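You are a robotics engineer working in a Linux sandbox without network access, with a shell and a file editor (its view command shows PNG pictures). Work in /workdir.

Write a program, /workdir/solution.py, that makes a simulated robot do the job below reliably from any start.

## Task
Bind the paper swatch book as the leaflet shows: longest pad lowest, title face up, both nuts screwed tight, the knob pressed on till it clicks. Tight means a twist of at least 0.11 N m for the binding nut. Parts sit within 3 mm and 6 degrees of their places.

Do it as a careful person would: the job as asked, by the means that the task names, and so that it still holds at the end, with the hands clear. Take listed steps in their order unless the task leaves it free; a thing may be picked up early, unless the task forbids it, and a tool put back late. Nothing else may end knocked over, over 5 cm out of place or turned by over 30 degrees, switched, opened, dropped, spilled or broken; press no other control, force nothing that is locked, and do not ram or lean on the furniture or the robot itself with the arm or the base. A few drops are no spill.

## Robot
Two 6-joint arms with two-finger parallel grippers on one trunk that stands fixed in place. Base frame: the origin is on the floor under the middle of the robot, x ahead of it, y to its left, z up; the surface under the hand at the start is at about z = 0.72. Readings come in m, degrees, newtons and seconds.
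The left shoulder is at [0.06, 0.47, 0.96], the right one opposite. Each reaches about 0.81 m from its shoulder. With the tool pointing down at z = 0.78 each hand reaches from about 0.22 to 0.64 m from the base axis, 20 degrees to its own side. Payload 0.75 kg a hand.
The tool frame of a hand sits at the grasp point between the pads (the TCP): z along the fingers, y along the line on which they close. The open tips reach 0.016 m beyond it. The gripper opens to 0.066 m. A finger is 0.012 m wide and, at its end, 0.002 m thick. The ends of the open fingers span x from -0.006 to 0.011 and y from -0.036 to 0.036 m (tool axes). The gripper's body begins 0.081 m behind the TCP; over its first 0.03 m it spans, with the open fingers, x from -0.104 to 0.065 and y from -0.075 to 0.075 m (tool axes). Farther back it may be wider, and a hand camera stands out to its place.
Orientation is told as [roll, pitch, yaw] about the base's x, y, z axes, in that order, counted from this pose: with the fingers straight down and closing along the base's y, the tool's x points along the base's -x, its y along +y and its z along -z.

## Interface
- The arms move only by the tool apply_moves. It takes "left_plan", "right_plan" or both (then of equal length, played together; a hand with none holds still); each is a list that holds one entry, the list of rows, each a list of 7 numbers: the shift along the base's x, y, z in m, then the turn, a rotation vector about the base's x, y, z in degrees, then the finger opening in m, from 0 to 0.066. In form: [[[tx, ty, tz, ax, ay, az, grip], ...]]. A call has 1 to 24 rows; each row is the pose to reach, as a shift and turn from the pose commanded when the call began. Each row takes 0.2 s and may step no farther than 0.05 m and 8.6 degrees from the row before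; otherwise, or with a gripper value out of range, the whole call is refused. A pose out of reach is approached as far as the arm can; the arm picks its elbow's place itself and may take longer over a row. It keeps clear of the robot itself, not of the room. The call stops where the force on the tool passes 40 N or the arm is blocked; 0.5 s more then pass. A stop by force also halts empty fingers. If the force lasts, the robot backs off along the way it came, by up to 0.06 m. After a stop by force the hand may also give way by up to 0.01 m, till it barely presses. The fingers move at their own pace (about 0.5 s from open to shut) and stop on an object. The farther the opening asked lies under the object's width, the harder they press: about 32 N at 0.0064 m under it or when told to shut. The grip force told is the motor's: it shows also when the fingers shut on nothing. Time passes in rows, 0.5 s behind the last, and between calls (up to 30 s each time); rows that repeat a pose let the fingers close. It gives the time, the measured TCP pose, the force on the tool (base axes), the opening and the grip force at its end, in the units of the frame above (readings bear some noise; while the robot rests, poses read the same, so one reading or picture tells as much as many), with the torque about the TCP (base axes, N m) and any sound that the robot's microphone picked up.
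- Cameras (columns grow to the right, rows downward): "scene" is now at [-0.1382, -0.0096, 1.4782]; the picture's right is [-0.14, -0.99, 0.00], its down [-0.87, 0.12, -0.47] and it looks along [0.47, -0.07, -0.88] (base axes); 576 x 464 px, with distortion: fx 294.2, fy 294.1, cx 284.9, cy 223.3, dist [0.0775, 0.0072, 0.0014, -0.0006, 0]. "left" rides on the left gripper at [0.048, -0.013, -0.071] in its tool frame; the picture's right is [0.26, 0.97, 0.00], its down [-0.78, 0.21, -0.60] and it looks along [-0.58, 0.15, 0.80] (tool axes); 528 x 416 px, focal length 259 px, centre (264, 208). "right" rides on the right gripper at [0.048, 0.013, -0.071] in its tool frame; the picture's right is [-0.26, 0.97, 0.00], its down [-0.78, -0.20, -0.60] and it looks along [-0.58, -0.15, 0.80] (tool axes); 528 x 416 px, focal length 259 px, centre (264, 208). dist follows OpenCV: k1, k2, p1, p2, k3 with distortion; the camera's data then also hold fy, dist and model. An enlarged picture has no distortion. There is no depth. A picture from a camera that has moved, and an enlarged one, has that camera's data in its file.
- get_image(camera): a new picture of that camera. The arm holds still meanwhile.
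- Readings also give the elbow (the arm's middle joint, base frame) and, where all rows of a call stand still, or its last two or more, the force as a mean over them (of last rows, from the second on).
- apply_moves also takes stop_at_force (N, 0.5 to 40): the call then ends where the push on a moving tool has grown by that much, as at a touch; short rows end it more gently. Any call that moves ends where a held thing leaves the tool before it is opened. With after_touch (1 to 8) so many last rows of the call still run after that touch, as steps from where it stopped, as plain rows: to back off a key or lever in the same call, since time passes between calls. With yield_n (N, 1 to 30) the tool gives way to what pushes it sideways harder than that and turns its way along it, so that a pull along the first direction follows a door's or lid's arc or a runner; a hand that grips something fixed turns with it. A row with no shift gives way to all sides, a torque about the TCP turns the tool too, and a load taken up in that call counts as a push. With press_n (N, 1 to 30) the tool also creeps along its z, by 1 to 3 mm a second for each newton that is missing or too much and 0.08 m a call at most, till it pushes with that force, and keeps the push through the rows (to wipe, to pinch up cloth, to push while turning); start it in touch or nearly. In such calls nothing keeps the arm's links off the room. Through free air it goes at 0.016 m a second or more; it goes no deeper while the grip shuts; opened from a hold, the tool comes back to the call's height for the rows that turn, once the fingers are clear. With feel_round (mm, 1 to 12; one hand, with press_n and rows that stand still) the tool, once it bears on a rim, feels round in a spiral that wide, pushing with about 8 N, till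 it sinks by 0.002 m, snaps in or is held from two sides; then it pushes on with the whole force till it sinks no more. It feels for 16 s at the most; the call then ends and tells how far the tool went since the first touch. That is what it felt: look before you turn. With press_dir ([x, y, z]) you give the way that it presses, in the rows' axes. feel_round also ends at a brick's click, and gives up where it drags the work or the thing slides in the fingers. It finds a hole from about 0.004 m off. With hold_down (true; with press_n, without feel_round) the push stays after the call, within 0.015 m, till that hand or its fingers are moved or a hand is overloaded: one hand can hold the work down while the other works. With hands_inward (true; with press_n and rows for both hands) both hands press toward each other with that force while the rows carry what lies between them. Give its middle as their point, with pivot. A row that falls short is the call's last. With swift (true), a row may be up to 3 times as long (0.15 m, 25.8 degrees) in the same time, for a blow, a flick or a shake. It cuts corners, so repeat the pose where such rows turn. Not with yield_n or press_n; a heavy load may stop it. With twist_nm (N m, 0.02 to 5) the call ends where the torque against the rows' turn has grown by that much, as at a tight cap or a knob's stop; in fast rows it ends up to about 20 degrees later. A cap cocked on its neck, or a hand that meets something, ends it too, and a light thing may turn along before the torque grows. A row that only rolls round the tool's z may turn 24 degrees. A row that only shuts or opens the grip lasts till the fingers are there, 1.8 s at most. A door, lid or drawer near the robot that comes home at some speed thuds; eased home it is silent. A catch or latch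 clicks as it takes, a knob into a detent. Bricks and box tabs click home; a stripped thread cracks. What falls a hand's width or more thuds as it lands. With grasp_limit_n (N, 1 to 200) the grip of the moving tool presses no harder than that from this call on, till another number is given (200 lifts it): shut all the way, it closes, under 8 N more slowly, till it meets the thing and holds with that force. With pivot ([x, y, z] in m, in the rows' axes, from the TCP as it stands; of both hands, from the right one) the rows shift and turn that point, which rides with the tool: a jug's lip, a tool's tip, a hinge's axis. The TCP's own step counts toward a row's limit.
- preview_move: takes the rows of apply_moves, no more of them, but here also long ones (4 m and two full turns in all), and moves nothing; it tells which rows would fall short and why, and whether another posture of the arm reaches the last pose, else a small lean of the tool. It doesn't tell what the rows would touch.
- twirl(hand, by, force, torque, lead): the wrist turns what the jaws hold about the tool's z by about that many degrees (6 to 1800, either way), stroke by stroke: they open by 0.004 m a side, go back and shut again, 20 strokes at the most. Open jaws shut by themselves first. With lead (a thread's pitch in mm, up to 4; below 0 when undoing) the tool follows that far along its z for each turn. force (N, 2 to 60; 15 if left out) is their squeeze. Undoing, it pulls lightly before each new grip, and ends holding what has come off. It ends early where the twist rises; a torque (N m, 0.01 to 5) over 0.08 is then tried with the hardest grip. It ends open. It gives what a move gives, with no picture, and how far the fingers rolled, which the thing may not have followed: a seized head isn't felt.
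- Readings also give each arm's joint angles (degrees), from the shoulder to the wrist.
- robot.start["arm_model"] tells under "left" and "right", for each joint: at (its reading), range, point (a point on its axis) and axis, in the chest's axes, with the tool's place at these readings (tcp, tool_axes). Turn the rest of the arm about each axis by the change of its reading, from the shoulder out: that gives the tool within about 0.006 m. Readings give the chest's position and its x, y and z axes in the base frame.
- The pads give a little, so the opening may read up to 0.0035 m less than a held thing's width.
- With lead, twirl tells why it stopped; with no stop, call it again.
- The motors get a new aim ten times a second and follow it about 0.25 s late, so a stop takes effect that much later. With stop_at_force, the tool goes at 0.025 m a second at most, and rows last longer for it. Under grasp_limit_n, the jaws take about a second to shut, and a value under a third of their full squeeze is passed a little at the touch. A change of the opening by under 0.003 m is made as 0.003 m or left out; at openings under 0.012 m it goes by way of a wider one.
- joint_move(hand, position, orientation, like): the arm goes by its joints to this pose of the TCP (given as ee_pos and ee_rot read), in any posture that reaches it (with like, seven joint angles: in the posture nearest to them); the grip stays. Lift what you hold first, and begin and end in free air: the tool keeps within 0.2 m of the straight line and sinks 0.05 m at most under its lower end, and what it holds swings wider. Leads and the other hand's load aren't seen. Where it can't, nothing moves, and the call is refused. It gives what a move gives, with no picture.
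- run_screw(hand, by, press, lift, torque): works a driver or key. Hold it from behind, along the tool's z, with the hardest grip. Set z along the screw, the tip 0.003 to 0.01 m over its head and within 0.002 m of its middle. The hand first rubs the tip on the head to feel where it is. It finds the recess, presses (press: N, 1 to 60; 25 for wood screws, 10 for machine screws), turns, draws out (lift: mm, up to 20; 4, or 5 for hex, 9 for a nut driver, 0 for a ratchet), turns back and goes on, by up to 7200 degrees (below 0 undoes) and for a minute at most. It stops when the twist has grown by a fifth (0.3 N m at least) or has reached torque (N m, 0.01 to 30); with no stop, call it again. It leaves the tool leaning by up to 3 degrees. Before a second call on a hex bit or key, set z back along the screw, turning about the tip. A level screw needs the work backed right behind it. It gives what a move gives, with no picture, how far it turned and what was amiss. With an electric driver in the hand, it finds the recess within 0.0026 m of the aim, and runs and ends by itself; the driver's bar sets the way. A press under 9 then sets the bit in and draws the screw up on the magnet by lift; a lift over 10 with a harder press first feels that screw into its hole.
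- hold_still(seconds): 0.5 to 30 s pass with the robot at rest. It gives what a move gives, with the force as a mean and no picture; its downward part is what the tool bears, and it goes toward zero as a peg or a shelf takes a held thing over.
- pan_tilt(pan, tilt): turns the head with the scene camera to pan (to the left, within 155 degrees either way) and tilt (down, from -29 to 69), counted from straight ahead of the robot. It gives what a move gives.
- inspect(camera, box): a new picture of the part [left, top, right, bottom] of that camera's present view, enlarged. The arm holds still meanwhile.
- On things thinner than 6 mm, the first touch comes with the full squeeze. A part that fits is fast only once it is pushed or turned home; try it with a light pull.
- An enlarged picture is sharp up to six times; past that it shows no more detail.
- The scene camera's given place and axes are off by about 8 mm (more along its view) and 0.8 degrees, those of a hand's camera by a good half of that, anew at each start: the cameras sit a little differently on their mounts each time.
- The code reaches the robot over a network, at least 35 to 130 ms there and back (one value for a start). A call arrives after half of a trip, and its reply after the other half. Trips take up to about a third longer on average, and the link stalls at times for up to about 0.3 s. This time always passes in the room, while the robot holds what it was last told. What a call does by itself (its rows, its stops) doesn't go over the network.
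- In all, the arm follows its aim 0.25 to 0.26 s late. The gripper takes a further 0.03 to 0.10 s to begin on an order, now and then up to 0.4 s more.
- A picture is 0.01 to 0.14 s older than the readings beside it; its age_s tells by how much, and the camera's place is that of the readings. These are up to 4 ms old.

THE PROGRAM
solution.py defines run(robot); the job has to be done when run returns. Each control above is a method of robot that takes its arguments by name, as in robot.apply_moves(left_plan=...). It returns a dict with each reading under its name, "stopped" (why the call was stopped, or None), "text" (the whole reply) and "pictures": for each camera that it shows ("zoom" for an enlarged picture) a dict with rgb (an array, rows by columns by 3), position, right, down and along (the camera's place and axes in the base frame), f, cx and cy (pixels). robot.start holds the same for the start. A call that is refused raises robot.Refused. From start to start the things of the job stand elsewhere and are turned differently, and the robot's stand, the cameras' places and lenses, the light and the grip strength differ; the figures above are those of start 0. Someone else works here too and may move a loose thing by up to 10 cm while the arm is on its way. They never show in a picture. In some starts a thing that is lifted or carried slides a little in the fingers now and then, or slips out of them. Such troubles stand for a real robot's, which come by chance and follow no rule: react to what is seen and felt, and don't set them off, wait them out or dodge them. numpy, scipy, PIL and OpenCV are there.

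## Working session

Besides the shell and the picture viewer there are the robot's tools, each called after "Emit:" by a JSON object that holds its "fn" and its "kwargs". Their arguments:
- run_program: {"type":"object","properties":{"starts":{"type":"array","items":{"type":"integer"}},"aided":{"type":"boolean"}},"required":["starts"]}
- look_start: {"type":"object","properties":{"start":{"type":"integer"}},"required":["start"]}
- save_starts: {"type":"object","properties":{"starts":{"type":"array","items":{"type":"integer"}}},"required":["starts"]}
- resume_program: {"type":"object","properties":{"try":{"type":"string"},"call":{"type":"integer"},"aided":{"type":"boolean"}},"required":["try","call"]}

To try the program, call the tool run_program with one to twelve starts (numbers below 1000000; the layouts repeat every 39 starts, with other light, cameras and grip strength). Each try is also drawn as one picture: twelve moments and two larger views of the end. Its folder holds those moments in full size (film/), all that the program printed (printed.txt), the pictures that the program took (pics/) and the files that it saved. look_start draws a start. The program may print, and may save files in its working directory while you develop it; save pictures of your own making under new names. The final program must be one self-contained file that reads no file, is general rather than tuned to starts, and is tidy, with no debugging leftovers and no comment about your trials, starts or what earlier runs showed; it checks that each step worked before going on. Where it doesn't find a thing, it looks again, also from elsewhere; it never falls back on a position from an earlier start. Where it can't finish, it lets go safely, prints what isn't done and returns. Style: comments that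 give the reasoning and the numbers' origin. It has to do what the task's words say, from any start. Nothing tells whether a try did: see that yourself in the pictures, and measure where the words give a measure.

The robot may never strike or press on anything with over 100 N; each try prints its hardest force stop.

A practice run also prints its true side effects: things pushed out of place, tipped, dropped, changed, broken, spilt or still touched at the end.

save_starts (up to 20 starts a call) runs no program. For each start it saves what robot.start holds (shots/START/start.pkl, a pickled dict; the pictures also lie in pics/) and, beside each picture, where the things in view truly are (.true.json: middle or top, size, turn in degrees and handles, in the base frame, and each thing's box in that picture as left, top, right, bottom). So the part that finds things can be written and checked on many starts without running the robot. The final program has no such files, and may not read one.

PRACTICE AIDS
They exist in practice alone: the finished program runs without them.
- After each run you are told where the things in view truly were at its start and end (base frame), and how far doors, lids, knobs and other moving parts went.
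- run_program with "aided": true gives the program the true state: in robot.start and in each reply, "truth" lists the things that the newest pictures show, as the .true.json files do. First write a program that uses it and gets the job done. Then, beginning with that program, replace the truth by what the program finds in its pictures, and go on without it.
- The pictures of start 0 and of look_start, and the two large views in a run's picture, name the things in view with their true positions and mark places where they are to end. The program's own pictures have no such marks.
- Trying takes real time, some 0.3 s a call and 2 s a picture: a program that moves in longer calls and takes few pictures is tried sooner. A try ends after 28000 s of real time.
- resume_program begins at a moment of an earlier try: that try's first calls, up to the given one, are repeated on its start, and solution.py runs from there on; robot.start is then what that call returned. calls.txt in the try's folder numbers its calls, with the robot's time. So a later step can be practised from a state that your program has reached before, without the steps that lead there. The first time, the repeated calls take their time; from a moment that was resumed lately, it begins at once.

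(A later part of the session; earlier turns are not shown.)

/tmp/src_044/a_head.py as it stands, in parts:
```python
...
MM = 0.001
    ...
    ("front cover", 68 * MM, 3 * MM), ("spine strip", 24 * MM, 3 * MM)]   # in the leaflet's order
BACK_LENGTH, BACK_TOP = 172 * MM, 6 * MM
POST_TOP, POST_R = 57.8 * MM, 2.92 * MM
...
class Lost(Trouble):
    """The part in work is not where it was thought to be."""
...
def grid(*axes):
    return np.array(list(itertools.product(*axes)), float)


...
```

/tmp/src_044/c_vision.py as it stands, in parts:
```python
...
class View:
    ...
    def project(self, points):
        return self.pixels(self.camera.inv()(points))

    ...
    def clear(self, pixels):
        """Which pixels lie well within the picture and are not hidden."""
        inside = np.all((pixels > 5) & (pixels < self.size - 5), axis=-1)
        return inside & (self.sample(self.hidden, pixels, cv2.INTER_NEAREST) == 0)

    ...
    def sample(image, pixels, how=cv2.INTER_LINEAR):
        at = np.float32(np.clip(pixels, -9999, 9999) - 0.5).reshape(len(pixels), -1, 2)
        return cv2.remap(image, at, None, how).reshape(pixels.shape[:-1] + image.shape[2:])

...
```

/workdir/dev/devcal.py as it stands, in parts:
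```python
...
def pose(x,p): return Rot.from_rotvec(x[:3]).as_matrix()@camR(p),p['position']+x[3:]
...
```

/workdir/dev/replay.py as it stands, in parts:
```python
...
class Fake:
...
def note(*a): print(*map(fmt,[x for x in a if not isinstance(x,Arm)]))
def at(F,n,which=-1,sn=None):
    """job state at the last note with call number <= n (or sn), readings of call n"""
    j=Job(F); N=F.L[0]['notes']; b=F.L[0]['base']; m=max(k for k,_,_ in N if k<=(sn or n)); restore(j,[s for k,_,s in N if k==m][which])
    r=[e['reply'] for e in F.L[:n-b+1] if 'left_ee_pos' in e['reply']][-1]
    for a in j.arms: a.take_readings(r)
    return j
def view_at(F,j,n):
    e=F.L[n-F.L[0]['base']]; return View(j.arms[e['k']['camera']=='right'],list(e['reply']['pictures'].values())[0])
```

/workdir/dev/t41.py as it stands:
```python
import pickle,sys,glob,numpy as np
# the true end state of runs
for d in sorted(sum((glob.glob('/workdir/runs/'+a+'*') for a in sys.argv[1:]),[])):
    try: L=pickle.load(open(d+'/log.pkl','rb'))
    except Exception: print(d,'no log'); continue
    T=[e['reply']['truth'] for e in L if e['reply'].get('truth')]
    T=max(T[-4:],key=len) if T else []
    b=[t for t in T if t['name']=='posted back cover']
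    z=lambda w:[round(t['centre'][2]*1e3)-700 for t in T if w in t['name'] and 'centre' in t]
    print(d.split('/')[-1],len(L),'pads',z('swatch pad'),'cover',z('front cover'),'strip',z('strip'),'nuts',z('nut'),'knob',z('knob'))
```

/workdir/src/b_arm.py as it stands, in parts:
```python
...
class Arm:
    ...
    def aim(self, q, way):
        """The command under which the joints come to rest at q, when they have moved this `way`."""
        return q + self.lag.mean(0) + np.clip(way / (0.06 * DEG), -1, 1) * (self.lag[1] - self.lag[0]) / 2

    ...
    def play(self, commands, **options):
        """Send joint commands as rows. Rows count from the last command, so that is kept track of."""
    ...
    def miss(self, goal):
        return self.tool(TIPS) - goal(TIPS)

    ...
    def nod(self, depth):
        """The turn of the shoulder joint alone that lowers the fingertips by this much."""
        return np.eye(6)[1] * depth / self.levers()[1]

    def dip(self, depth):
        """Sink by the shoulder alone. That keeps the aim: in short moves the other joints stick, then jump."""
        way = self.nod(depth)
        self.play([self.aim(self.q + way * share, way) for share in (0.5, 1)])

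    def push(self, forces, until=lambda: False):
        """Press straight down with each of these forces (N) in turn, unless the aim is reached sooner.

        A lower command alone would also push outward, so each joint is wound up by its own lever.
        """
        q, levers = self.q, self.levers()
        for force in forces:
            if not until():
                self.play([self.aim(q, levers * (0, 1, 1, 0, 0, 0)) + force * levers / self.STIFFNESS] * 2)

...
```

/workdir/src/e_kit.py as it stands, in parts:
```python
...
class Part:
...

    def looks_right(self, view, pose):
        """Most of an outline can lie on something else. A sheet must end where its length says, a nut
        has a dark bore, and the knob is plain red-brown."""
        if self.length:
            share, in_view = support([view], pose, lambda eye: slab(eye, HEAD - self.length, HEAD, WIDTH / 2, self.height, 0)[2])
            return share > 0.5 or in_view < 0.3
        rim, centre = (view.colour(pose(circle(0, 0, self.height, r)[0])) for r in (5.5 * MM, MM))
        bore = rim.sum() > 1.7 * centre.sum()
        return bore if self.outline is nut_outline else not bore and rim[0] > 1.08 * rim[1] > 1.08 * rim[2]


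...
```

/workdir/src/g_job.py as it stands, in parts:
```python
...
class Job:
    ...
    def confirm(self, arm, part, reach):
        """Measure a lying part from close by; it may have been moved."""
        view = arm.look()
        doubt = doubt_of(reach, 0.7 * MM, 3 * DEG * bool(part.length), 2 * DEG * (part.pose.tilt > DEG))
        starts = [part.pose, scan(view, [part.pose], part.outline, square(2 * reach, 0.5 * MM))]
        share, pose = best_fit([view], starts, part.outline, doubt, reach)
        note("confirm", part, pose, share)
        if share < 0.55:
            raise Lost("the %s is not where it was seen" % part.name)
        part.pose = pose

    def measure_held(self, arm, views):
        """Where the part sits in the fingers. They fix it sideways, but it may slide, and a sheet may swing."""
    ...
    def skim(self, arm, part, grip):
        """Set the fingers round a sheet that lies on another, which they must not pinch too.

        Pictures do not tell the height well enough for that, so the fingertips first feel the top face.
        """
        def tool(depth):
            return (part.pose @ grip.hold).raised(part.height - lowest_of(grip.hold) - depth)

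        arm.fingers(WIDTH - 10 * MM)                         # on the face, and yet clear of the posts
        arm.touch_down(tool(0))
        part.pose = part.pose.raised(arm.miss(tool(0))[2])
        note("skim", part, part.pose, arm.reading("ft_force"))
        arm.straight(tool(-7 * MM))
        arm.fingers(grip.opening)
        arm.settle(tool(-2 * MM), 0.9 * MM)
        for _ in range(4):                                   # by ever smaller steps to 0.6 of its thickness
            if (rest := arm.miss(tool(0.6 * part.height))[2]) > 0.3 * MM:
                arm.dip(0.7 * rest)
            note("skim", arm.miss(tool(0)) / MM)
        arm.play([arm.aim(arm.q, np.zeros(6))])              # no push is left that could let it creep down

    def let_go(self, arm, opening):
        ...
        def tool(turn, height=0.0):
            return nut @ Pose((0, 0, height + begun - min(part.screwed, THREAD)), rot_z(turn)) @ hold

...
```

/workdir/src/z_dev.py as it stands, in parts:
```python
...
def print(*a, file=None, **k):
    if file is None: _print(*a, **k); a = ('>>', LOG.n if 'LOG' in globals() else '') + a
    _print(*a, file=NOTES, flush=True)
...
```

```bash
cd /workdir; python3 - <<'E'
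def sub(p,a,b):
    s=open(p).read(); assert s.count(a)==1,(p,a,s.count(a)); open(p,'w').write(s.replace(a,b))
sub('src/g_job.py','''        for _ in range(4):                                   # by ever smaller steps to 0.6 of its thickness
            if (rest := arm.miss(tool(0.6 * part.height))[2]) > 0.3 * MM:
                arm.dip(0.7 * rest)
            note("skim", arm.miss(tool(0)) / MM)
        arm.play([arm.aim(arm.q, np.zeros(6))])              # no push is left that could let it creep down
''','''        arm.creep(tool(0.65 * part.height))
        note("skim", arm.miss(tool(0)) / MM)
''')
sub('src/b_arm.py','''    def push(self, forces''','''    def creep(self, tool):
        """Sink to this pose's height in steps that are too small to overshoot it, and leave no push behind."""
        for _ in range(12):
            if self.miss(tool)[2] < 0.3 * MM:
                break
            self.play([self.command + self.nod(min(0.7 * self.miss(tool)[2], 1.5 * MM))])
        self.play([self.aim(self.q, np.zeros(6))])

    def push(self, forces''')
E
cat > /tmp/t14.py <<'E'
exec(open('/workdir/dev/replay.py').read())
for d in sorted(glob.glob('/workdir/runs/04[1-4]*')):
    try: F=Fake(d,False)
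    except Exception: continue
    N=F.L[0]['notes']; b=F.L[0]['base']; out=[]
    for n,nm,s in N:
        if nm=='seated' and sum(f for _,f in s['parts'])in(8,9):
            e=F.L[n-b]
            for p in e['reply']['pictures'].values(): p['rgb']=np.ascontiguousarray(cv2.imdecode(p['rgb'],1)[...,::-1])
            j=at(F,n); v=view_at(F,j,n); part=[p for p in j.kit.parts if not p.fitted][0]
            px=v.project(part.pose(grid(np.linspace(-48,-24,25),np.linspace(-18,18,37),[3])*MM)); ok=v.clear(px)
            r=v.sample(v.rgb,px[ok]).astype(float); g=(r[:,0]-r[:,2])
            out.append('%s %.2f R %s R-B %s'%(part.name[:5],ok.mean(),np.percentile(r[:,0],[20,90]).round(),np.percentile(g,[20,90]).round()))
    if out: print(d[-11:],*out,sep=' | ')
E
python3 /tmp/t14.py
```

```text
041_start20 | front 0.53 R [ 78. 214.] R-B [ 8. 79.] | spine 0.01 R [164. 170.] R-B [85. 88.]Traceback (most recent call last):
  File "/tmp/t14.py", line 12, in <module>
    r=v.sample(v.rgb,px[ok]).astype(float); g=(r[:,0]-r[:,2])
      ~~~~~~~~^^^^^^^^^^^^^^
  File "/workdir/src/c_vision.py", line 155, in sample
    at = np.float32(np.clip(pixels, -9999, 9999) - 0.5).reshape(len(pixels), -1, 2)
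ValueError: cannot reshape array of size 0 into shape (0,newaxis,2)
```

```bash
cd /workdir; sed -i 's/in(8,9):/in(8,9) and [f for _,f in s["parts"]].index(False) in (8,9):/' /tmp/t14.py; sed -i 's/ok=v.clear(px)$/ok=v.clear(px); ok[0]=True/' /tmp/t14.py; python3 /tmp/t14.py
```

```text
041_start20 | front 0.53 R [ 78. 214.] R-B [ 8. 79.] | spine 0.01 R [164. 170.] R-B [85. 88.]
041_start31 | front 0.51 R [ 52. 174.] R-B [-1. 59.] | spine 0.00 R [0. 0.] R-B [0. 0.]
041_start36 | front 0.51 R [ 75. 221.] R-B [ 4. 80.] | spine 0.00 R [0. 0.] R-B [0. 0.]
/041_start8 | front 0.00 R [0. 0.] R-B [0. 0.] | spine 0.00 R [0. 0.] R-B [0. 0.]
/043_start2 | front 0.01 R [67. 69.] R-B [11. 15.] | spine 0.00 R [0. 0.] R-B [0. 0.]
/043_start3 | front 0.19 R [ 76. 229.] R-B [ 5. 72.] | front 1.00 R [ 46. 156.] R-B [ 4. 57.] | spine 0.00 R [0. 0.] R-B [0. 0.]
/043_start4 | front 0.04 R [49. 94.] R-B [ 3. 56.] | spine 0.00 R [0. 0.] R-B [0. 0.]
/043_start6 | front 0.14 R [ 54. 113.] R-B [ 7. 58.] | spine 0.00 R [0. 0.] R-B [0. 0.]
/043_start7 | front 0.03 R [ 69. 131.] R-B [13. 68.] | spine 0.00 R [0. 0.] R-B [0. 0.]
044_start19 | front 0.13 R [ 52. 153.] R-B [ 8. 71.] | spine 0.00 R [0. 0.] R-B [0. 0.]
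044_start24 | front 0.02 R [ 59. 115.] R-B [ 0. 36.]
044_start33 | front 0.47 R [ 69. 197.] R-B [ 6. 82.]
```

```bash
cd /workdir; sed -i "s/nm=='seated' and/nm=='confirm' and/; s/in(8,9) and/in(9,) and/" /tmp/t14.py; python3 /tmp/t14.py | sed 's/R-B \[[^]]*\]//g' | cut -c1-200
```

```text
041_start20 | front 1.00 R [ 40. 136.]  | front 1.00 R [26. 99.]  | front 1.00 R [22. 92.] 
041_start31 | front 1.00 R [ 37. 126.]  | front 1.00 R [26. 95.]  | front 1.00 R [23. 88.] 
041_start36 | front 1.00 R [ 43. 134.]  | front 1.00 R [ 31. 120.]  | front 1.00 R [ 31. 119.] 
/041_start8 | front 1.00 R [ 49. 160.]  | front 1.00 R [ 35. 124.]  | front 1.00 R [ 30. 111.] 
/043_start2 | front 1.00 R [ 53. 163.]  | front 1.00 R [ 43. 135.]  | front 1.00 R [ 35. 120.] 
/043_start3 | front 1.00 R [ 42. 147.]  | front 1.00 R [ 31. 116.]  | front 1.00 R [ 26. 104.]  | front 1.00 R [ 38. 142.]  | front 1.00 R [ 31. 113.]  | front 1.00 R [ 27. 117.] 
/043_start4 | front 1.00 R [ 39. 126.]  | front 1.00 R [ 29. 102.]  | front 1.00 R [25. 88.] 
/043_start6 | front 1.00 R [ 48. 145.]  | front 1.00 R [ 34. 113.]  | front 1.00 R [ 32. 102.] 
/043_start7 | front 1.00 R [ 52. 158.]  | front 1.00 R [ 41. 128.]  | front 1.00 R [ 39. 121.] 
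044_start19 | front 1.00 R [ 43. 132.]  | front 1.00 R [ 34. 114.]  | front 1.00 R [ 33. 107.]  | front 1.00 R [32. 35.]  | front 1.00 R [35. 39.]  | front 1.00 R [ 38. 119.]  | front 1.00 R [ 29. 102
044_start24 | front 1.00 R [ 42. 151.]  | front 1.00 R [ 30. 112.]  | front 1.00 R [26. 98.] 
044_start33 | front 1.00 R [ 45. 132.]  | front 1.00 R [ 32. 115.]  | front 1.00 R [ 32. 125.] 
```

```bash
cd /workdir; python3 - <<'E'
def sub(p,a,b):
    s=open(p).read(); assert s.count(a)==1,(p,a,s.count(a)); open(p,'w').write(s.replace(a,b))
sub('src/e_kit.py','''            return share > 0.5 or in_view < 0.3
''','''            return (share > 0.5 or in_view < 0.3) and self.face_up(view, pose)
''')
sub('src/e_kit.py','''    def looks_right(self''','''    def face_up(self, view, pose):
        """Only the cover's faces differ. Its gold letters are three times as red as the black round them."""
        pixels = view.project(pose(grid(*(np.arange(*span, MM) for span in TITLE), [self.height])))
        if self.name != "front cover" or view.clear(pixels).mean() < 0.8:
            return True
        black, gold = np.percentile(view.sample(view.rgb, pixels)[view.clear(pixels), 0], (20, 90))
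        return gold > 1.6 * black

    def looks_right(self''')
sub('src/a_head.py','''BACK_LENGTH, BACK_TOP''','''TITLE = MM * np.array([(-48, -24), (-18, 18)])           # its span along the cover and across it
BACK_LENGTH, BACK_TOP''')
sub('src/g_job.py','''            raise Lost("the %s is not where it was seen" % part.name)
''','''            raise Lost("the %s is not where it was seen" % part.name)
        if not part.face_up(view, pose):
            raise Lost("the title of the %s does not show" % part.name)
''')
E
python3 dev/t44.py f 044_start19 044_start24 044_start33 | grep front; ./build.sh
```

```text
start19 550 front cover NOT FOUND
start19 561 front cover NOT FOUND
start19 578 front [462.0 -69.5 789.4|0.9 -17.4 -0.2] err [-0.4 -0.4  0.1] tilt 17/16
start24 541 front [467.7 -78.9 769.9|0.0 -0.0 -0.5] err [ 2.7 -3.7 -0.1] tilt 0/0 ON
start33 607 front [493.1 -23.8 764.4|0.0 0.0 -0.4] err [ 3.1 -0.7 -3.5] tilt 0/0
1750 solution.py
```

Emit:
{"fn": "run_program", "kwargs": {"starts": [15,18,21,25,28,29,30,32,34,35,38,22], "aided": true}}

```text
start 15: the program ran to its end; ended at 1726 s after 927 calls; force stops 0; side effects: none; picture: runs/047_start15/film.png
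truly, at the start (base frame, m): swatch pad middle [0.341, 0.147, 0.741], turned -90.0 degrees; swatch pad middle [0.337, -0.209, 0.741], turned -90.0 degrees; swatch pad middle [0.333, -0.385, 0.741], turned -90.0 degrees; swatch pad middle [0.329, 0.235, 0.741], turned -90.0 degrees; swatch pad middle [0.325, 0.059, 0.741], turned -90.0 degrees; swatch pad middle [0.321, -0.297, 0.741], turned -90.0 degrees; swatch pad middle [0.503, 0.235, 0.741], turned -90.0 degrees; swatch pad middle [0.507, 0.059, 0.741], turned -90.0 degrees; swatch pad middle [0.511, -0.297, 0.741], turned -90.0 degrees; front cover middle [0.516, -0.209, 0.74], turned -90.0 degrees; spine strip middle [0.52, 0.147, 0.74], turned -90.0 degrees; binding nut middle [0.505, -0.137, 0.735], turned -152.0 degrees; binding nut middle [0.408, 0.051, 0.735], turned 171.0 degrees; pull knob middle [0.602, -0.081, 0.728], turned -166.0 degrees; posted back cover middle [0.39, -0.075, 0.758], turned -90.0 degrees; swatch kit board middle [0.41, -0.075, 0.729], turned -90.0 degrees
truly, at the end (base frame, m): swatch pad middle [0.405, -0.075, 0.737], turned -91.0 degrees; swatch pad middle [0.408, -0.075, 0.741], turned -90.0 degrees; swatch pad middle [0.413, -0.075, 0.745], turned -90.0 degrees; swatch pad middle [0.417, -0.075, 0.749], turned -90.0 degrees; swatch pad middle [0.42, -0.075, 0.753], turned -91.0 degrees; swatch pad middle [0.424, -0.076, 0.757], turned -91.0 degrees; swatch pad middle [0.429, -0.075, 0.761], turned -90.0 degrees; swatch pad middle [0.433, -0.076, 0.765], turned -90.0 degrees; swatch pad middle [0.436, -0.075, 0.769], turned -91.0 degrees; front cover middle [0.441, -0.075, 0.772], turned -92.0 degrees; spine strip middle [0.463, -0.076, 0.775], turned -90.0 degrees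; binding nut middle [0.463, -0.061, 0.783], turned 111.0 degrees; pull knob middle [0.316, -0.075, 0.744], turned 102.0 degrees; posted back cover middle [0.389, -0.076, 0.758], turned -90.0 degrees; swatch kit board middle [0.41, -0.075, 0.729], turned -90.0 degrees
truly, parts that move: embossing roller carrier plate slides from 0 (shut) to 250 (open) mm: 0 at the start, 0 to 0 on the way, 0 at the end
The first nut is down. Twist: 0.14 N m by the motors, 0.13 N m by the grip.
The second nut is down. Twist: 0.08 N m by the motors, 0.13 N m by the grip.
924 HEARD snap
The swatch book is bound.
cpu 138

start 18: the program ran to its end; ended at 1674 s after 956 calls; force stops 0; side effects: none; picture: runs/047_start18/film.png
truly, at the start (base frame, m): swatch pad middle [0.341, 0.147, 0.741], turned -90.0 degrees; swatch pad middle [0.337, -0.209, 0.741], turned -90.0 degrees; swatch pad middle [0.333, -0.385, 0.741], turned -90.0 degrees; swatch pad middle [0.329, 0.235, 0.741], turned -90.0 degrees; swatch pad middle [0.325, 0.059, 0.741], turned -90.0 degrees; swatch pad middle [0.321, -0.297, 0.741], turned -90.0 degrees; swatch pad middle [0.503, 0.235, 0.741], turned -90.0 degrees; swatch pad middle [0.507, 0.059, 0.741], turned -90.0 degrees; swatch pad middle [0.511, -0.297, 0.741], turned -90.0 degrees; front cover middle [0.516, -0.209, 0.74], turned -90.0 degrees; spine strip middle [0.52, 0.147, 0.74], turned -90.0 degrees; binding nut middle [0.586, 0.22, 0.726], turned -16.0 degrees; binding nut middle [0.395, -0.27, 0.735], turned 91.0 degrees; pull knob middle [0.417, -0.15, 0.737], turned -84.0 degrees; posted back cover middle [0.39, -0.075, 0.758], turned -90.0 degrees; swatch kit board middle [0.41, -0.075, 0.729], turned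 -90.0 degrees
truly, at the end (base frame, m): swatch pad middle [0.404, -0.075, 0.737], turned -91.0 degrees; swatch pad middle [0.408, -0.075, 0.741], turned -91.0 degrees; swatch pad middle [0.412, -0.076, 0.745], turned -90.0 degrees; swatch pad middle [0.416, -0.076, 0.749], turned -90.0 degrees; swatch pad middle [0.42, -0.075, 0.753], turned -91.0 degrees; swatch pad middle [0.424, -0.075, 0.757], turned -91.0 degrees; swatch pad middle [0.428, -0.075, 0.761], turned -91.0 degrees; binding nut middle [0.464, -0.09, 0.783], turned -82.0 degrees; pull knob middle [0.317, -0.074, 0.744], turned -82.0 degrees; posted back cover middle [0.39, -0.075, 0.758], turned -90.0 degrees; swatch kit board middle [0.41, -0.075, 0.729], turned -90.0 degrees
truly, parts that move: embossing roller carrier plate slides from 0 (shut) to 250 (open) mm: 0 at the start, 0 to 0 on the way, 0 at the end
177 STOPPED in row 17 (left hand): the held thing left the tool; the comma
the 118 mm pad is no longer between the fingers; trying again
434 STOPPED in row 5 (right hand): the held thing left the tool; the comma
the 78 mm pad is no longer between the fingers; trying again
The first nut is down. Twist: 0.14 N m by the motors, 0.14 N m by the grip.
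The second nut is down. Twist: 0.15 N m by the motors, 0.14 N m by the grip.
953 HEARD snap
The swatch book is bound.
cpu 166

start 21: the program ran to its end; ended at 1653 s after 907 calls; force stops 0; side effects: none; picture: runs/047_start21/film.png
truly, at the start (base frame, m): swatch pad middle [0.391, 0.147, 0.741], turned -90.0 degrees; swatch pad middle [0.387, -0.209, 0.741], turned -90.0 degrees; swatch pad middle [0.383, -0.385, 0.741], turned -90.0 degrees; swatch pad middle [0.379, 0.235, 0.741], turned -90.0 degrees; swatch pad middle [0.375, 0.059, 0.741], turned -90.0 degrees; swatch pad middle [0.371, -0.297, 0.741], turned -90.0 degrees; swatch pad middle [0.553, 0.235, 0.741], turned -90.0 degrees; swatch pad middle [0.557, 0.059, 0.741], turned -90.0 degrees; swatch pad middle [0.561, -0.297, 0.741], turned -90.0 degrees; front cover middle [0.566, -0.209, 0.74], turned -90.0 degrees; spine strip middle [0.57, 0.147, 0.74], turned -90.0 degrees; binding nut middle [0.51, 0.114, 0.735], turned -117.0 degrees; binding nut middle [0.47, -0.277, 0.735], turned 58.0 degrees; pull knob middle [0.487, -0.143, 0.737], turned 57.0 degrees; posted back cover middle [0.44, -0.075, 0.758], turned -90.0 degrees; swatch kit board middle [0.46, -0.075, 0.729], turned -90.0 degrees
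truly, at the end (base frame, m): swatch pad middle [0.455, -0.075, 0.737], turned -90.0 degrees; swatch pad middle [0.46, -0.075, 0.741], turned -91.0 degrees; swatch pad middle [0.464, -0.073, 0.745], turned -91.0 degrees; swatch pad middle [0.467, -0.075, 0.749], turned -91.0 degrees; swatch pad middle [0.471, -0.075, 0.753], turned -91.0 degrees; swatch pad middle [0.475, -0.074, 0.757], turned -90.0 degrees; swatch pad middle [0.479, -0.075, 0.761], turned -90.0 degrees; swatch pad middle [0.484, -0.074, 0.765], turned -91.0 degrees; swatch pad middle [0.488, -0.074, 0.769], turned -91.0 degrees; front cover middle [0.493, -0.074, 0.772], turned -92.0 degrees; spine strip middle [0.514, -0.074, 0.775], turned 89.0 degrees; binding nut middle [0.515, -0.06, 0.783], turned -103.0 degrees; binding nut middle [0.515, -0.09, 0.783], turned -139.0 degrees; pull knob middle [0.368, -0.075, 0.744], turned 3.0 degrees; posted back cover middle [0.441, -0.075, 0.758], turned -90.0 degrees
truly, parts that move: embossing roller carrier plate slides from 0 (shut) to 250 (open) mm: 0 at the start, 0 to 0 on the way, 0 at the end
The first nut is down. Twist: 0.12 N m by the motors, 0.19 N m by the grip.
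The second nut is down. Twist: 0.16 N m by the motors, 0.19 N m by the grip.
904 HEARD snap
The swatch book is bound.
cpu 133

start 25: the program ran to its end; ended at 1418 s after 819 calls; force stops 0; side effects: none; picture: runs/047_start25/film.png
truly, at the start (base frame, m): swatch pad middle [0.391, 0.097, 0.741], turned -90.0 degrees; swatch pad middle [0.387, -0.259, 0.741], turned -90.0 degrees; swatch pad middle [0.383, -0.435, 0.741], turned -90.0 degrees; swatch pad middle [0.379, 0.185, 0.741], turned -90.0 degrees; swatch pad middle [0.375, 0.009, 0.741], turned -90.0 degrees; swatch pad middle [0.371, -0.347, 0.741], turned -90.0 degrees; swatch pad middle [0.553, 0.185, 0.741], turned -90.0 degrees; swatch pad middle [0.557, 0.009, 0.741], turned -90.0 degrees; swatch pad middle [0.561, -0.347, 0.741], turned -90.0 degrees; front cover middle [0.566, -0.259, 0.74], turned -90.0 degrees; spine strip middle [0.57, 0.097, 0.74], turned -90.0 degrees; binding nut middle [0.488, -0.33, 0.735], turned 130.0 degrees; binding nut middle [0.483, -0.18, 0.735], turned -49.0 degrees; pull knob middle [0.573, -0.42, 0.737], turned -54.0 degrees; posted back cover middle [0.44, -0.125, 0.758], turned -90.0 degrees; swatch kit board middle [0.46, -0.125, 0.729], turned -90.0 degrees
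truly, at the end (base frame, m): swatch pad middle [0.456, -0.125, 0.737], turned -90.0 degrees; swatch pad middle [0.46, -0.124, 0.741], turned -91.0 degrees; swatch pad middle [0.464, -0.124, 0.745], turned -91.0 degrees; swatch pad middle [0.468, -0.124, 0.749], turned -90.0 degrees; swatch pad middle [0.472, -0.125, 0.753], turned -90.0 degrees; swatch pad middle [0.476, -0.126, 0.757], turned -89.0 degrees; swatch pad middle [0.48, -0.124, 0.761], turned -90.0 degrees; swatch pad middle [0.484, -0.124, 0.765], turned -90.0 degrees; swatch pad middle [0.488, -0.125, 0.769], turned -90.0 degrees; front cover middle [0.493, -0.124, 0.772], turned -91.0 degrees; spine strip middle [0.515, -0.125, 0.775], turned -91.0 degrees; binding nut middle [0.515, -0.14, 0.783], turned -146.0 degrees; pull knob middle [0.368, -0.125, 0.744], turned -136.0 degrees; posted back cover middle [0.441, -0.125, 0.758], turned -90.0 degrees; swatch kit board middle [0.46, -0.125, 0.729], turned -90.0 degrees
truly, parts that move: embossing roller carrier plate slides from 0 (shut) to 250 (open) mm: 0 at the start, 0 to 0 on the way, 0 at the end
The first nut is down. Twist: 0.13 N m by the motors, 0.19 N m by the grip.
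The second nut is down. Twist: 0.20 N m by the motors, 0.19 N m by the grip.
816 HEARD snap
The swatch book is bound.
cpu 134

start 28: the program ran to its end; ended at 1489 s after 873 calls; force stops 0; side effects: none; picture: runs/047_start28/film.png
truly, at the start (base frame, m): swatch pad middle [0.341, 0.147, 0.741], turned -90.0 degrees; swatch pad middle [0.337, -0.209, 0.741], turned -90.0 degrees; swatch pad middle [0.333, -0.385, 0.741], turned -90.0 degrees; swatch pad middle [0.329, 0.235, 0.741], turned -90.0 degrees; swatch pad middle [0.325, 0.059, 0.741], turned -90.0 degrees; swatch pad middle [0.321, -0.297, 0.741], turned -90.0 degrees; swatch pad middle [0.503, 0.235, 0.741], turned -90.0 degrees; swatch pad middle [0.507, 0.059, 0.741], turned -90.0 degrees; swatch pad middle [0.511, -0.297, 0.741], turned -90.0 degrees; front cover middle [0.516, -0.209, 0.74], turned -90.0 degrees; spine strip middle [0.52, 0.147, 0.74], turned -90.0 degrees; binding nut middle [0.593, 0.133, 0.726], turned 87.0 degrees; binding nut middle [0.6, 0.09, 0.726], turned 129.0 degrees; pull knob middle [0.637, -0.22, 0.728], turned 44.0 degrees; posted back cover middle [0.39, -0.075, 0.758], turned -90.0 degrees; swatch kit board middle [0.41, -0.075, 0.729], turned -90.0 degrees
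truly, at the end (base frame, m): swatch pad middle [0.404, -0.075, 0.737], turned -90.0 degrees; swatch pad middle [0.408, -0.075, 0.741], turned -90.0 degrees; swatch pad middle [0.412, -0.075, 0.745], turned -90.0 degrees; swatch pad middle [0.416, -0.076, 0.749], turned -90.0 degrees; swatch pad middle [0.42, -0.076, 0.753], turned -89.0 degrees; swatch pad middle [0.424, -0.075, 0.757], turned -91.0 degrees; swatch pad middle [0.428, -0.075, 0.761], turned -90.0 degrees; swatch pad middle [0.432, -0.075, 0.765], turned -90.0 degrees; swatch pad middle [0.436, -0.075, 0.769], turned -90.0 degrees; front cover middle [0.44, -0.075, 0.772], turned -90.0 degrees; spine strip middle [0.462, -0.075, 0.775], turned -91.0 degrees; binding nut middle [0.462, -0.06, 0.783], turned -50.0 degrees; binding nut middle [0.463, -0.09, 0.783], turned 98.0 degrees; pull knob middle [0.316, -0.076, 0.744], turned -23.0 degrees; posted back cover middle [0.389, -0.076, 0.758], turned -90.0 degrees; swatch kit board middle [0.409, -0.075, 0.729], turned -90.0 degrees
truly, parts that move: embossing roller carrier plate slides from 0 (shut) to 250 (open) mm: 0 at the start, 0 to 0 on the way, 0 at the end
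The first nut is down. Twist: 0.17 N m by the motors, 0.19 N m by the grip.
The second nut is down. Twist: 0.17 N m by the motors, 0.18 N m by the grip.
870 HEARD snap
The swatch book is bound.
cpu 113

start 29: the program ran to its end; ended at 1551 s after 862 calls; force stops 0; side effects: none; picture: runs/047_start29/film.png
truly, at the start (base frame, m): swatch pad middle [0.391, 0.097, 0.741], turned -90.0 degrees; swatch pad middle [0.387, -0.259, 0.741], turned -90.0 degrees; swatch pad middle [0.383, -0.435, 0.741], turned -90.0 degrees; swatch pad middle [0.379, 0.185, 0.741], turned -90.0 degrees; swatch pad middle [0.375, 0.009, 0.741], turned -90.0 degrees; swatch pad middle [0.371, -0.347, 0.741], turned -90.0 degrees; swatch pad middle [0.553, 0.185, 0.741], turned -90.0 degrees; swatch pad middle [0.557, 0.009, 0.741], turned -90.0 degrees; swatch pad middle [0.561, -0.347, 0.741], turned -90.0 degrees; front cover middle [0.566, -0.259, 0.74], turned -90.0 degrees; spine strip middle [0.57, 0.097, 0.74], turned -90.0 degrees; binding nut middle [0.571, -0.099, 0.735], turned -35.0 degrees; pull knob middle [0.49, -0.257, 0.737], turned -122.0 degrees; posted back cover middle [0.44, -0.125, 0.758], turned -90.0 degrees; swatch kit board middle [0.46, -0.125, 0.729], turned -90.0 degrees
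truly, at the end (base frame, m): swatch pad middle [0.454, -0.125, 0.737], turned -90.0 degrees; swatch pad middle [0.458, -0.125, 0.741], turned -91.0 degrees; swatch pad middle [0.462, -0.126, 0.745], turned -90.0 degrees; swatch pad middle [0.466, -0.125, 0.749], turned -91.0 degrees; swatch pad middle [0.47, -0.126, 0.753], turned -90.0 degrees; swatch pad middle [0.474, -0.126, 0.757], turned -90.0 degrees; swatch pad middle [0.478, -0.126, 0.761], turned -89.0 degrees; swatch pad middle [0.482, -0.125, 0.765], turned -91.0 degrees; swatch pad middle [0.486, -0.125, 0.769], turned -91.0 degrees; front cover middle [0.491, -0.125, 0.772], turned -91.0 degrees; spine strip middle [0.513, -0.125, 0.775], turned -90.0 degrees; pull knob middle [0.366, -0.126, 0.744], turned 141.0 degrees; posted back cover middle [0.439, -0.126, 0.758], turned -90.0 degrees; swatch kit board middle [0.46, -0.125, 0.729], turned -90.0 degrees
truly, parts that move: embossing roller carrier plate slides from 0 (shut) to 250 (open) mm: 0 at the start, 0 to 0 on the way, 0 at the end
the front cover does not seem to lie flat in its place; trying again
the front cover does not seem to lie flat in its place; trying again
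The first nut is down. Twist: 0.17 N m by the motors, 0.19 N m by the grip.
The second nut is down. Twist: 0.15 N m by the motors, 0.19 N m by the grip.
859 HEARD snap
The swatch book is bound.
cpu 162

start 30: the program ran to its end; ended at 1506 s after 845 calls; force stops 0; side effects: none; picture: runs/047_start30/film.png
truly, at the start (base frame, m): swatch pad middle [0.391, 0.097, 0.741], turned -90.0 degrees; swatch pad middle [0.387, -0.259, 0.741], turned -90.0 degrees; swatch pad middle [0.383, -0.435, 0.741], turned -90.0 degrees; swatch pad middle [0.379, 0.185, 0.741], turned -90.0 degrees; swatch pad middle [0.375, 0.009, 0.741], turned -90.0 degrees; swatch pad middle [0.371, -0.347, 0.741], turned -90.0 degrees; swatch pad middle [0.553, 0.185, 0.741], turned -90.0 degrees; swatch pad middle [0.557, 0.009, 0.741], turned -90.0 degrees; swatch pad middle [0.561, -0.347, 0.741], turned -90.0 degrees; front cover middle [0.566, -0.259, 0.74], turned -90.0 degrees; spine strip middle [0.57, 0.097, 0.74], turned -90.0 degrees; binding nut middle [0.471, -0.332, 0.735], turned 13.0 degrees; binding nut middle [0.626, -0.257, 0.726], turned -164.0 degrees; posted back cover middle [0.44, -0.125, 0.758], turned -90.0 degrees; swatch kit board middle [0.46, -0.125, 0.729], turned -90.0 degrees; swatch book leaflet middle [0.819, 0.065, 0.853], turned -90.0 degrees
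truly, at the end (base frame, m): swatch pad middle [0.453, -0.125, 0.737], turned -91.0 degrees; swatch pad middle [0.457, -0.125, 0.741], turned -91.0 degrees; swatch pad middle [0.461, -0.125, 0.745], turned -91.0 degrees; swatch pad middle [0.465, -0.125, 0.749], turned -90.0 degrees; swatch pad middle [0.469, -0.125, 0.753], turned -90.0 degrees; swatch pad middle [0.473, -0.126, 0.757], turned -90.0 degrees; swatch pad middle [0.477, -0.126, 0.761], turned -91.0 degrees; swatch pad middle [0.481, -0.125, 0.765], turned -90.0 degrees; swatch pad middle [0.485, -0.125, 0.769], turned -90.0 degrees; front cover middle [0.49, -0.125, 0.772], turned -91.0 degrees; spine strip middle [0.512, -0.125, 0.775], turned -90.0 degrees; pull knob middle [0.366, -0.126, 0.744], turned 61.0 degrees; posted back cover middle [0.439, -0.126, 0.758], turned -90.0 degrees; swatch kit board middle [0.459, -0.125, 0.729], turned -90.0 degrees
truly, parts that move: embossing roller carrier plate slides from 0 (shut) to 250 (open) mm: 0 at the start, 0 to 0 on the way, 0 at the end
The first nut is down. Twist: 0.17 N m by the motors, 0.19 N m by the grip.
The second nut is down. Twist: 0.18 N m by the motors, 0.19 N m by the grip.
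842 HEARD snap
The swatch book is bound.
cpu 154

start 32: the program ran to its end; ended at 1809 s after 983 calls; force stops 0; side effects: none; picture: runs/047_start32/film.png
truly, at the start (base frame, m): swatch pad middle [0.341, 0.147, 0.741], turned -90.0 degrees; swatch pad middle [0.337, -0.209, 0.741], turned -90.0 degrees; swatch pad middle [0.333, -0.385, 0.741], turned -90.0 degrees; swatch pad middle [0.329, 0.235, 0.741], turned -90.0 degrees; swatch pad middle [0.325, 0.059, 0.741], turned -90.0 degrees; swatch pad middle [0.321, -0.297, 0.741], turned -90.0 degrees; swatch pad middle [0.503, 0.235, 0.741], turned -90.0 degrees; swatch pad middle [0.507, 0.059, 0.741], turned -90.0 degrees; swatch pad middle [0.511, -0.297, 0.741], turned -90.0 degrees; front cover middle [0.516, -0.209, 0.74], turned -90.0 degrees; spine strip middle [0.52, 0.147, 0.74], turned -90.0 degrees; binding nut middle [0.624, -0.083, 0.726], turned -136.0 degrees; binding nut middle [0.598, -0.22, 0.726], turned 58.0 degrees; pull knob middle [0.512, -0.386, 0.737], turned 159.0 degrees; posted back cover middle [0.39, -0.075, 0.758], turned -90.0 degrees; swatch kit board middle [0.41, -0.075, 0.729], turned -90.0 degrees
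truly, at the end (base frame, m): swatch pad middle [0.405, -0.075, 0.737], turned -90.0 degrees; swatch pad middle [0.409, -0.075, 0.741], turned -91.0 degrees; swatch pad middle [0.413, -0.074, 0.745], turned -91.0 degrees; swatch pad middle [0.417, -0.074, 0.749], turned -91.0 degrees; swatch pad middle [0.421, -0.076, 0.753], turned -89.0 degrees; swatch pad middle [0.425, -0.076, 0.757], turned -89.0 degrees; swatch pad middle [0.429, -0.075, 0.761], turned -90.0 degrees; swatch pad middle [0.433, -0.074, 0.765], turned -91.0 degrees; swatch pad middle [0.437, -0.074, 0.769], turned -92.0 degrees; front cover middle [0.442, -0.074, 0.772], turned -92.0 degrees; spine strip middle [0.464, -0.075, 0.775], turned -91.0 degrees; binding nut middle [0.464, -0.09, 0.783], turned 154.0 degrees; binding nut middle [0.464, -0.06, 0.783], turned 61.0 degrees; pull knob middle [0.317, -0.075, 0.744], turned 114.0 degrees; posted back cover middle [0.39, -0.075, 0.758], turned -90.0 degrees; swatch kit board middle [0.41, -0.075, 0.729], turned -90.0 degrees
truly, parts that move: embossing roller carrier plate slides from 0 (shut) to 250 (open) mm: 0 at the start, 0 to 0 on the way, 0 at the end
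56 STOPPED in row 10 (left hand): the held thing left the tool; the comma
the 142 mm pad is no longer between the fingers; trying again
271 STOPPED in row 6 (right hand): the held thing left the tool; the comma
271 HEARD thud
the 102 mm pad is no longer between the fingers; trying again
The first nut is down. Twist: 0.06 N m by the motors, 0.14 N m by the grip.
The second nut is down. Twist: 0.12 N m by the motors, 0.14 N m by the grip.
980 HEARD snap
The swatch book is bound.
cpu 124

start 34: the program ran to its end; ended at 1684 s after 923 calls; force stops 0; side effects: none; picture: runs/047_start34/film.png
truly, at the start (base frame, m): swatch pad middle [0.391, 0.097, 0.741], turned -90.0 degrees; swatch pad middle [0.387, -0.259, 0.741], turned -90.0 degrees; swatch pad middle [0.383, -0.435, 0.741], turned -90.0 degrees; swatch pad middle [0.379, 0.185, 0.741], turned -90.0 degrees; swatch pad middle [0.375, 0.009, 0.741], turned -90.0 degrees; swatch pad middle [0.371, -0.347, 0.741], turned -90.0 degrees; swatch pad middle [0.553, 0.185, 0.741], turned -90.0 degrees; swatch pad middle [0.557, 0.009, 0.741], turned -90.0 degrees; swatch pad middle [0.561, -0.347, 0.741], turned -90.0 degrees; front cover middle [0.566, -0.259, 0.74], turned -90.0 degrees; spine strip middle [0.57, 0.097, 0.74], turned -90.0 degrees; binding nut middle [0.573, -0.12, 0.735], turned -171.0 degrees; binding nut middle [0.646, -0.218, 0.726], turned -164.0 degrees; posted back cover middle [0.44, -0.125, 0.758], turned -90.0 degrees; swatch kit board middle [0.46, -0.125, 0.729], turned -90.0 degrees
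truly, at the end (base frame, m): swatch pad middle [0.453, -0.126, 0.737], turned -90.0 degrees; swatch pad middle [0.457, -0.126, 0.741], turned -90.0 degrees; swatch pad middle [0.461, -0.126, 0.745], turned -90.0 degrees; swatch pad middle [0.465, -0.126, 0.749], turned -90.0 degrees; swatch pad middle [0.469, -0.126, 0.753], turned -90.0 degrees; swatch pad middle [0.473, -0.125, 0.757], turned -90.0 degrees; swatch pad middle [0.477, -0.125, 0.761], turned -91.0 degrees; swatch pad middle [0.481, -0.125, 0.765], turned -91.0 degrees; swatch pad middle [0.485, -0.125, 0.769], turned -91.0 degrees; front cover middle [0.49, -0.125, 0.772], turned -91.0 degrees; spine strip middle [0.512, -0.126, 0.775], turned -90.0 degrees; pull knob middle [0.365, -0.125, 0.744], turned 59.0 degrees; posted back cover middle [0.438, -0.126, 0.758], turned -90.0 degrees; swatch kit board middle [0.458, -0.125, 0.729], turned -90.0 degrees
truly, parts that move: embossing roller carrier plate slides from 0 (shut) to 250 (open) mm: 0 at the start, 0 to 0 on the way, 0 at the end
385 STOPPED in row 5 (left hand): the held thing left the tool; the comman
the 86 mm pad is no longer between the fingers; trying again
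The first nut is down. Twist: 0.19 N m by the motors, 0.19 N m by the grip.
The second nut is down. Twist: 0.18 N m by the motors, 0.19 N m by the grip.
920 HEARD snap
The swatch book is bound.
cpu 167

start 35: the program ran to its end; ended at 1549 s after 860 calls; force stops 0; side effects: none; picture: runs/047_start35/film.png
truly, at the start (base frame, m): swatch pad middle [0.341, 0.147, 0.741], turned -90.0 degrees; swatch pad middle [0.337, -0.209, 0.741], turned -90.0 degrees; swatch pad middle [0.333, -0.385, 0.741], turned -90.0 degrees; swatch pad middle [0.329, 0.235, 0.741], turned -90.0 degrees; swatch pad middle [0.325, 0.059, 0.741], turned -90.0 degrees; swatch pad middle [0.321, -0.297, 0.741], turned -90.0 degrees; swatch pad middle [0.503, 0.235, 0.741], turned -90.0 degrees; swatch pad middle [0.507, 0.059, 0.741], turned -90.0 degrees; swatch pad middle [0.511, -0.297, 0.741], turned -90.0 degrees; front cover middle [0.516, -0.209, 0.74], turned -90.0 degrees; spine strip middle [0.52, 0.147, 0.74], turned -90.0 degrees; binding nut middle [0.644, -0.261, 0.726], turned -50.0 degrees; binding nut middle [0.551, -0.096, 0.735], turned 11.0 degrees; pull knob middle [0.418, -0.314, 0.737], turned -126.0 degrees; posted back cover middle [0.39, -0.075, 0.758], turned -90.0 degrees; swatch kit board middle [0.41, -0.075, 0.729], turned -90.0 degrees
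truly, at the end (base frame, m): swatch pad middle [0.404, -0.076, 0.737], turned -90.0 degrees; swatch pad middle [0.408, -0.075, 0.741], turned -90.0 degrees; swatch pad middle [0.412, -0.076, 0.745], turned -90.0 degrees; swatch pad middle [0.416, -0.076, 0.749], turned -90.0 degrees; swatch pad middle [0.42, -0.075, 0.753], turned -90.0 degrees; swatch pad middle [0.424, -0.076, 0.757], turned -90.0 degrees; swatch pad middle [0.428, -0.076, 0.761], turned -90.0 degrees; swatch pad middle [0.432, -0.075, 0.765], turned -91.0 degrees; swatch pad middle [0.436, -0.075, 0.769], turned -91.0 degrees; front cover middle [0.441, -0.075, 0.772], turned -91.0 degrees; spine strip middle [0.463, -0.075, 0.775], turned -91.0 degrees; pull knob middle [0.316, -0.076, 0.744], turned -124.0 degrees; posted back cover middle [0.389, -0.076, 0.758], turned -90.0 degrees; swatch kit board middle [0.41, -0.075, 0.729], turned -90.0 degrees
truly, parts that move: embossing roller carrier plate slides from 0 (shut) to 250 (open) mm: 0 at the start, 0 to 0 on the way, 0 at the end
The first nut is down. Twist: 0.19 N m by the motors, 0.19 N m by the grip.
The second nut is down. Twist: 0.16 N m by the motors, 0.19 N m by the grip.
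857 HEARD snap
The swatch book is bound.
cpu 142

start 38: the program ran to its end; ended at 1474 s after 835 calls; force stops 0; side effects: none; picture: runs/047_start38/film.png
truly, at the start (base frame, m): swatch pad middle [0.341, 0.047, 0.741], turned -90.0 degrees; swatch pad middle [0.337, -0.309, 0.741], turned -90.0 degrees; swatch pad middle [0.333, -0.485, 0.741], turned -90.0 degrees; swatch pad middle [0.329, 0.135, 0.741], turned -90.0 degrees; swatch pad middle [0.325, -0.041, 0.741], turned -90.0 degrees; swatch pad middle [0.321, -0.397, 0.741], turned -90.0 degrees; swatch pad middle [0.503, 0.135, 0.741], turned -90.0 degrees; swatch pad middle [0.507, -0.041, 0.741], turned -90.0 degrees; swatch pad middle [0.511, -0.397, 0.741], turned -90.0 degrees; front cover middle [0.516, -0.309, 0.74], turned -90.0 degrees; spine strip middle [0.52, 0.047, 0.74], turned -90.0 degrees; binding nut middle [0.577, 0.072, 0.726], turned 33.0 degrees; pull knob middle [0.484, -0.253, 0.737], turned 150.0 degrees; posted back cover middle [0.39, -0.175, 0.758], turned -90.0 degrees; swatch kit board middle [0.41, -0.175, 0.729], turned -90.0 degrees
truly, at the end (base frame, m): swatch pad middle [0.406, -0.175, 0.737], turned -90.0 degrees; swatch pad middle [0.41, -0.175, 0.741], turned -91.0 degrees; swatch pad middle [0.414, -0.174, 0.745], turned -91.0 degrees; swatch pad middle [0.418, -0.174, 0.749], turned -91.0 degrees; swatch pad middle [0.422, -0.174, 0.753], turned -91.0 degrees; swatch pad middle [0.426, -0.174, 0.757], turned -91.0 degrees; swatch pad middle [0.43, -0.174, 0.761], turned -92.0 degrees; swatch pad middle [0.434, -0.173, 0.765], turned -92.0 degrees; swatch pad middle [0.438, -0.174, 0.769], turned -92.0 degrees; front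 cover middle [0.443, -0.174, 0.772], turned -92.0 degrees; spine strip middle [0.464, -0.175, 0.775], turned -91.0 degrees; binding nut middle [0.464, -0.19, 0.783], turned 66.0 degrees; pull knob middle [0.317, -0.174, 0.744], turned 83.0 degrees; posted back cover middle [0.39, -0.175, 0.758], turned -90.0 degrees; swatch kit board middle [0.41, -0.175, 0.729], turned -90.0 degrees
truly, parts that move: embossing roller carrier plate slides from 0 (shut) to 250 (open) mm: 0 at the start, 0 to 0 on the way, 0 at the end
The first nut is down. Twist: 0.19 N m by the motors, 0.19 N m by the grip.
The second nut is down. Twist: 0.21 N m by the motors, 0.19 N m by the grip.
832 HEARD snap
The swatch book is bound.
cpu 106

start 22: the program ran to its end; ended at 1823 s after 977 calls; force stops 0; side effects: none; picture: runs/047_start22/film.png
truly, at the start (base frame, m): swatch pad middle [0.391, 0.097, 0.741], turned -90.0 degrees; swatch pad middle [0.387, -0.259, 0.741], turned -90.0 degrees; swatch pad middle [0.383, -0.435, 0.741], turned -90.0 degrees; swatch pad middle [0.379, 0.185, 0.741], turned -90.0 degrees; swatch pad middle [0.375, 0.009, 0.741], turned -90.0 degrees; swatch pad middle [0.371, -0.347, 0.741], turned -90.0 degrees; swatch pad middle [0.553, 0.185, 0.741], turned -90.0 degrees; swatch pad middle [0.557, 0.009, 0.741], turned -90.0 degrees; swatch pad middle [0.561, -0.347, 0.741], turned -90.0 degrees; front cover middle [0.566, -0.259, 0.74], turned -90.0 degrees; spine strip middle [0.57, 0.097, 0.74], turned -90.0 degrees; binding nut middle [0.679, -0.139, 0.726], turned -37.0 degrees; binding nut middle [0.539, -0.193, 0.735], turned 44.0 degrees; pull knob middle [0.49, -0.485, 0.737], turned -112.0 degrees; posted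 back cover middle [0.44, -0.125, 0.758], turned -90.0 degrees; swatch kit board middle [0.46, -0.125, 0.729], turned -90.0 degrees
truly, at the end (base frame, m): swatch pad middle [0.455, -0.125, 0.737], turned -91.0 degrees; swatch pad middle [0.459, -0.124, 0.741], turned -91.0 degrees; swatch pad middle [0.463, -0.125, 0.745], turned -91.0 degrees; swatch pad middle [0.467, -0.125, 0.749], turned -90.0 degrees; swatch pad middle [0.471, -0.125, 0.753], turned -90.0 degrees; swatch pad middle [0.475, -0.125, 0.757], turned -90.0 degrees; swatch pad middle [0.479, -0.125, 0.761], turned -91.0 degrees; swatch pad middle [0.483, -0.125, 0.765], turned -90.0 degrees; swatch pad middle [0.487, -0.125, 0.769], turned -90.0 degrees; front cover middle [0.492, -0.124, 0.772], turned -91.0 degrees; spine strip middle [0.513, -0.125, 0.775], turned -91.0 degrees; binding nut middle [0.514, -0.141, 0.783], turned -105.0 degrees; binding nut middle [0.514, -0.111, 0.783], turned 59.0 degrees; pull knob middle [0.367, -0.126, 0.744], turned -113.0 degrees; posted back cover middle [0.44, -0.126, 0.758], turned -90.0 degrees; swatch kit board middle [0.46, -0.125, 0.729], turned -90.0 degrees
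truly, parts that move: embossing roller carrier plate slides from 0 (shut) to 250 (open) mm: 0 at the start, 0 to 0 on the way, 0 at the end
The first nut is down. Twist: 0.14 N m by the motors, 0.18 N m by the grip.
The second nut is down. Twist: 0.16 N m by the motors, 0.18 N m by the grip.
974 HEARD snap
The swatch book is bound.
cpu 170
```

```bash
cd /workdir; python3 dev/t41.py 047; cat dev/t34.py | head -30; python3 dev/t34.py 047 | cut -c1-200
```

```text
047_start15 928 pads [37, 41, 45, 49, 53, 57, 61, 65, 69] cover [72] strip [75] nuts [83, 83] knob [43]
047_start18 957 pads [37, 41, 45, 49, 53, 57, 61, 65, 69] cover [72] strip [75] nuts [83, 83] knob [44]
047_start21 908 pads [37, 41, 45, 49, 53, 57, 61, 65, 69] cover [72] strip [75] nuts [83, 83] knob [43]
047_start22 978 pads [37, 41, 45, 49, 53, 57, 61, 65, 69] cover [72] strip [75] nuts [83, 83] knob [43]
047_start25 820 pads [37, 41, 45, 49, 53, 57, 61, 65, 69] cover [72] strip [75] nuts [83, 83] knob [43]
047_start28 874 pads [37, 41, 45, 49, 53, 57, 61, 65, 69] cover [72] strip [75] nuts [83, 83] knob [43]
047_start29 863 pads [37, 41, 45, 49, 53, 57, 61, 65, 69] cover [72] strip [75] nuts [83, 83] knob [44]
047_start30 846 pads [37, 41, 45, 49, 53, 57, 61, 65, 69] cover [72] strip [75] nuts [83, 83] knob [43]
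047_start32 984 pads [37, 41, 45, 49, 53, 57, 61, 65, 69] cover [72] strip [75] nuts [83, 83] knob [43]
047_start34 924 pads [37, 41, 45, 49, 53, 57, 61, 65, 69] cover [72] strip [75] nuts [83, 83] knob [43]
047_start35 861 pads [37, 41, 45, 49, 53, 57, 61, 65, 69] cover [72] strip [75] nuts [83, 83] knob [43]
047_start38 836 pads [37, 41, 45, 49, 53, 57, 61, 65, 69] cover [72] strip [75] nuts [83, 83] knob [43]
exec(open('/workdir/dev/replay.py').read())
for d in sys.argv[1:]:
    F=Fake(d,False); base=F.L[0]['base']; tracks={}
    for i,e in enumerate(F.L):
        for t in e['reply'].get('truth',[]):
            if t['name']=='binding nut' and .78<t['centre'][2]<.7905 and t['tilt']<3:
                k=round(t['centre'][1]/.012); k=next((q for q in tracks if abs(q-k)<=1),k)
                g=max(e['reply'].get('right_finger_force',0),0)
                tracks.setdefault(k,[]).append((i+base,round(t['centre'][2]*1e3),t['yaw'],g))
    for k,T in tracks.items():
        s=[T[0]]+[b for a,b in zip(T,T[1:]) if a[2]!=b[2]]
        print(d,k,'grip',max(t[3] for t in T),[(n,z,int(y)) for n,z,y,g in s[:3]],'...',[(n,z,int(y)) for n,z,y,g in s[-5:]],'total %d'%((s[0][2]-s[-1][2]+180)%360-180))
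047 -9 grip 33.6 [(583, 789, -80), (602, 789, 130), (606, 788, -20)] ... [(654, 783, -21), (658, 783, -88), (661, 783, -87), (662, 783, -90), (678, 783, -91)] total 11
047 -12 grip 33.6 [(718, 790, -21), (719, 789, -20), (738, 789, 176)] ... [(790, 783, -34), (794, 783, -35), (804, 783, -36), (809, 783, -35), (810, 783, -36)] total 15
```

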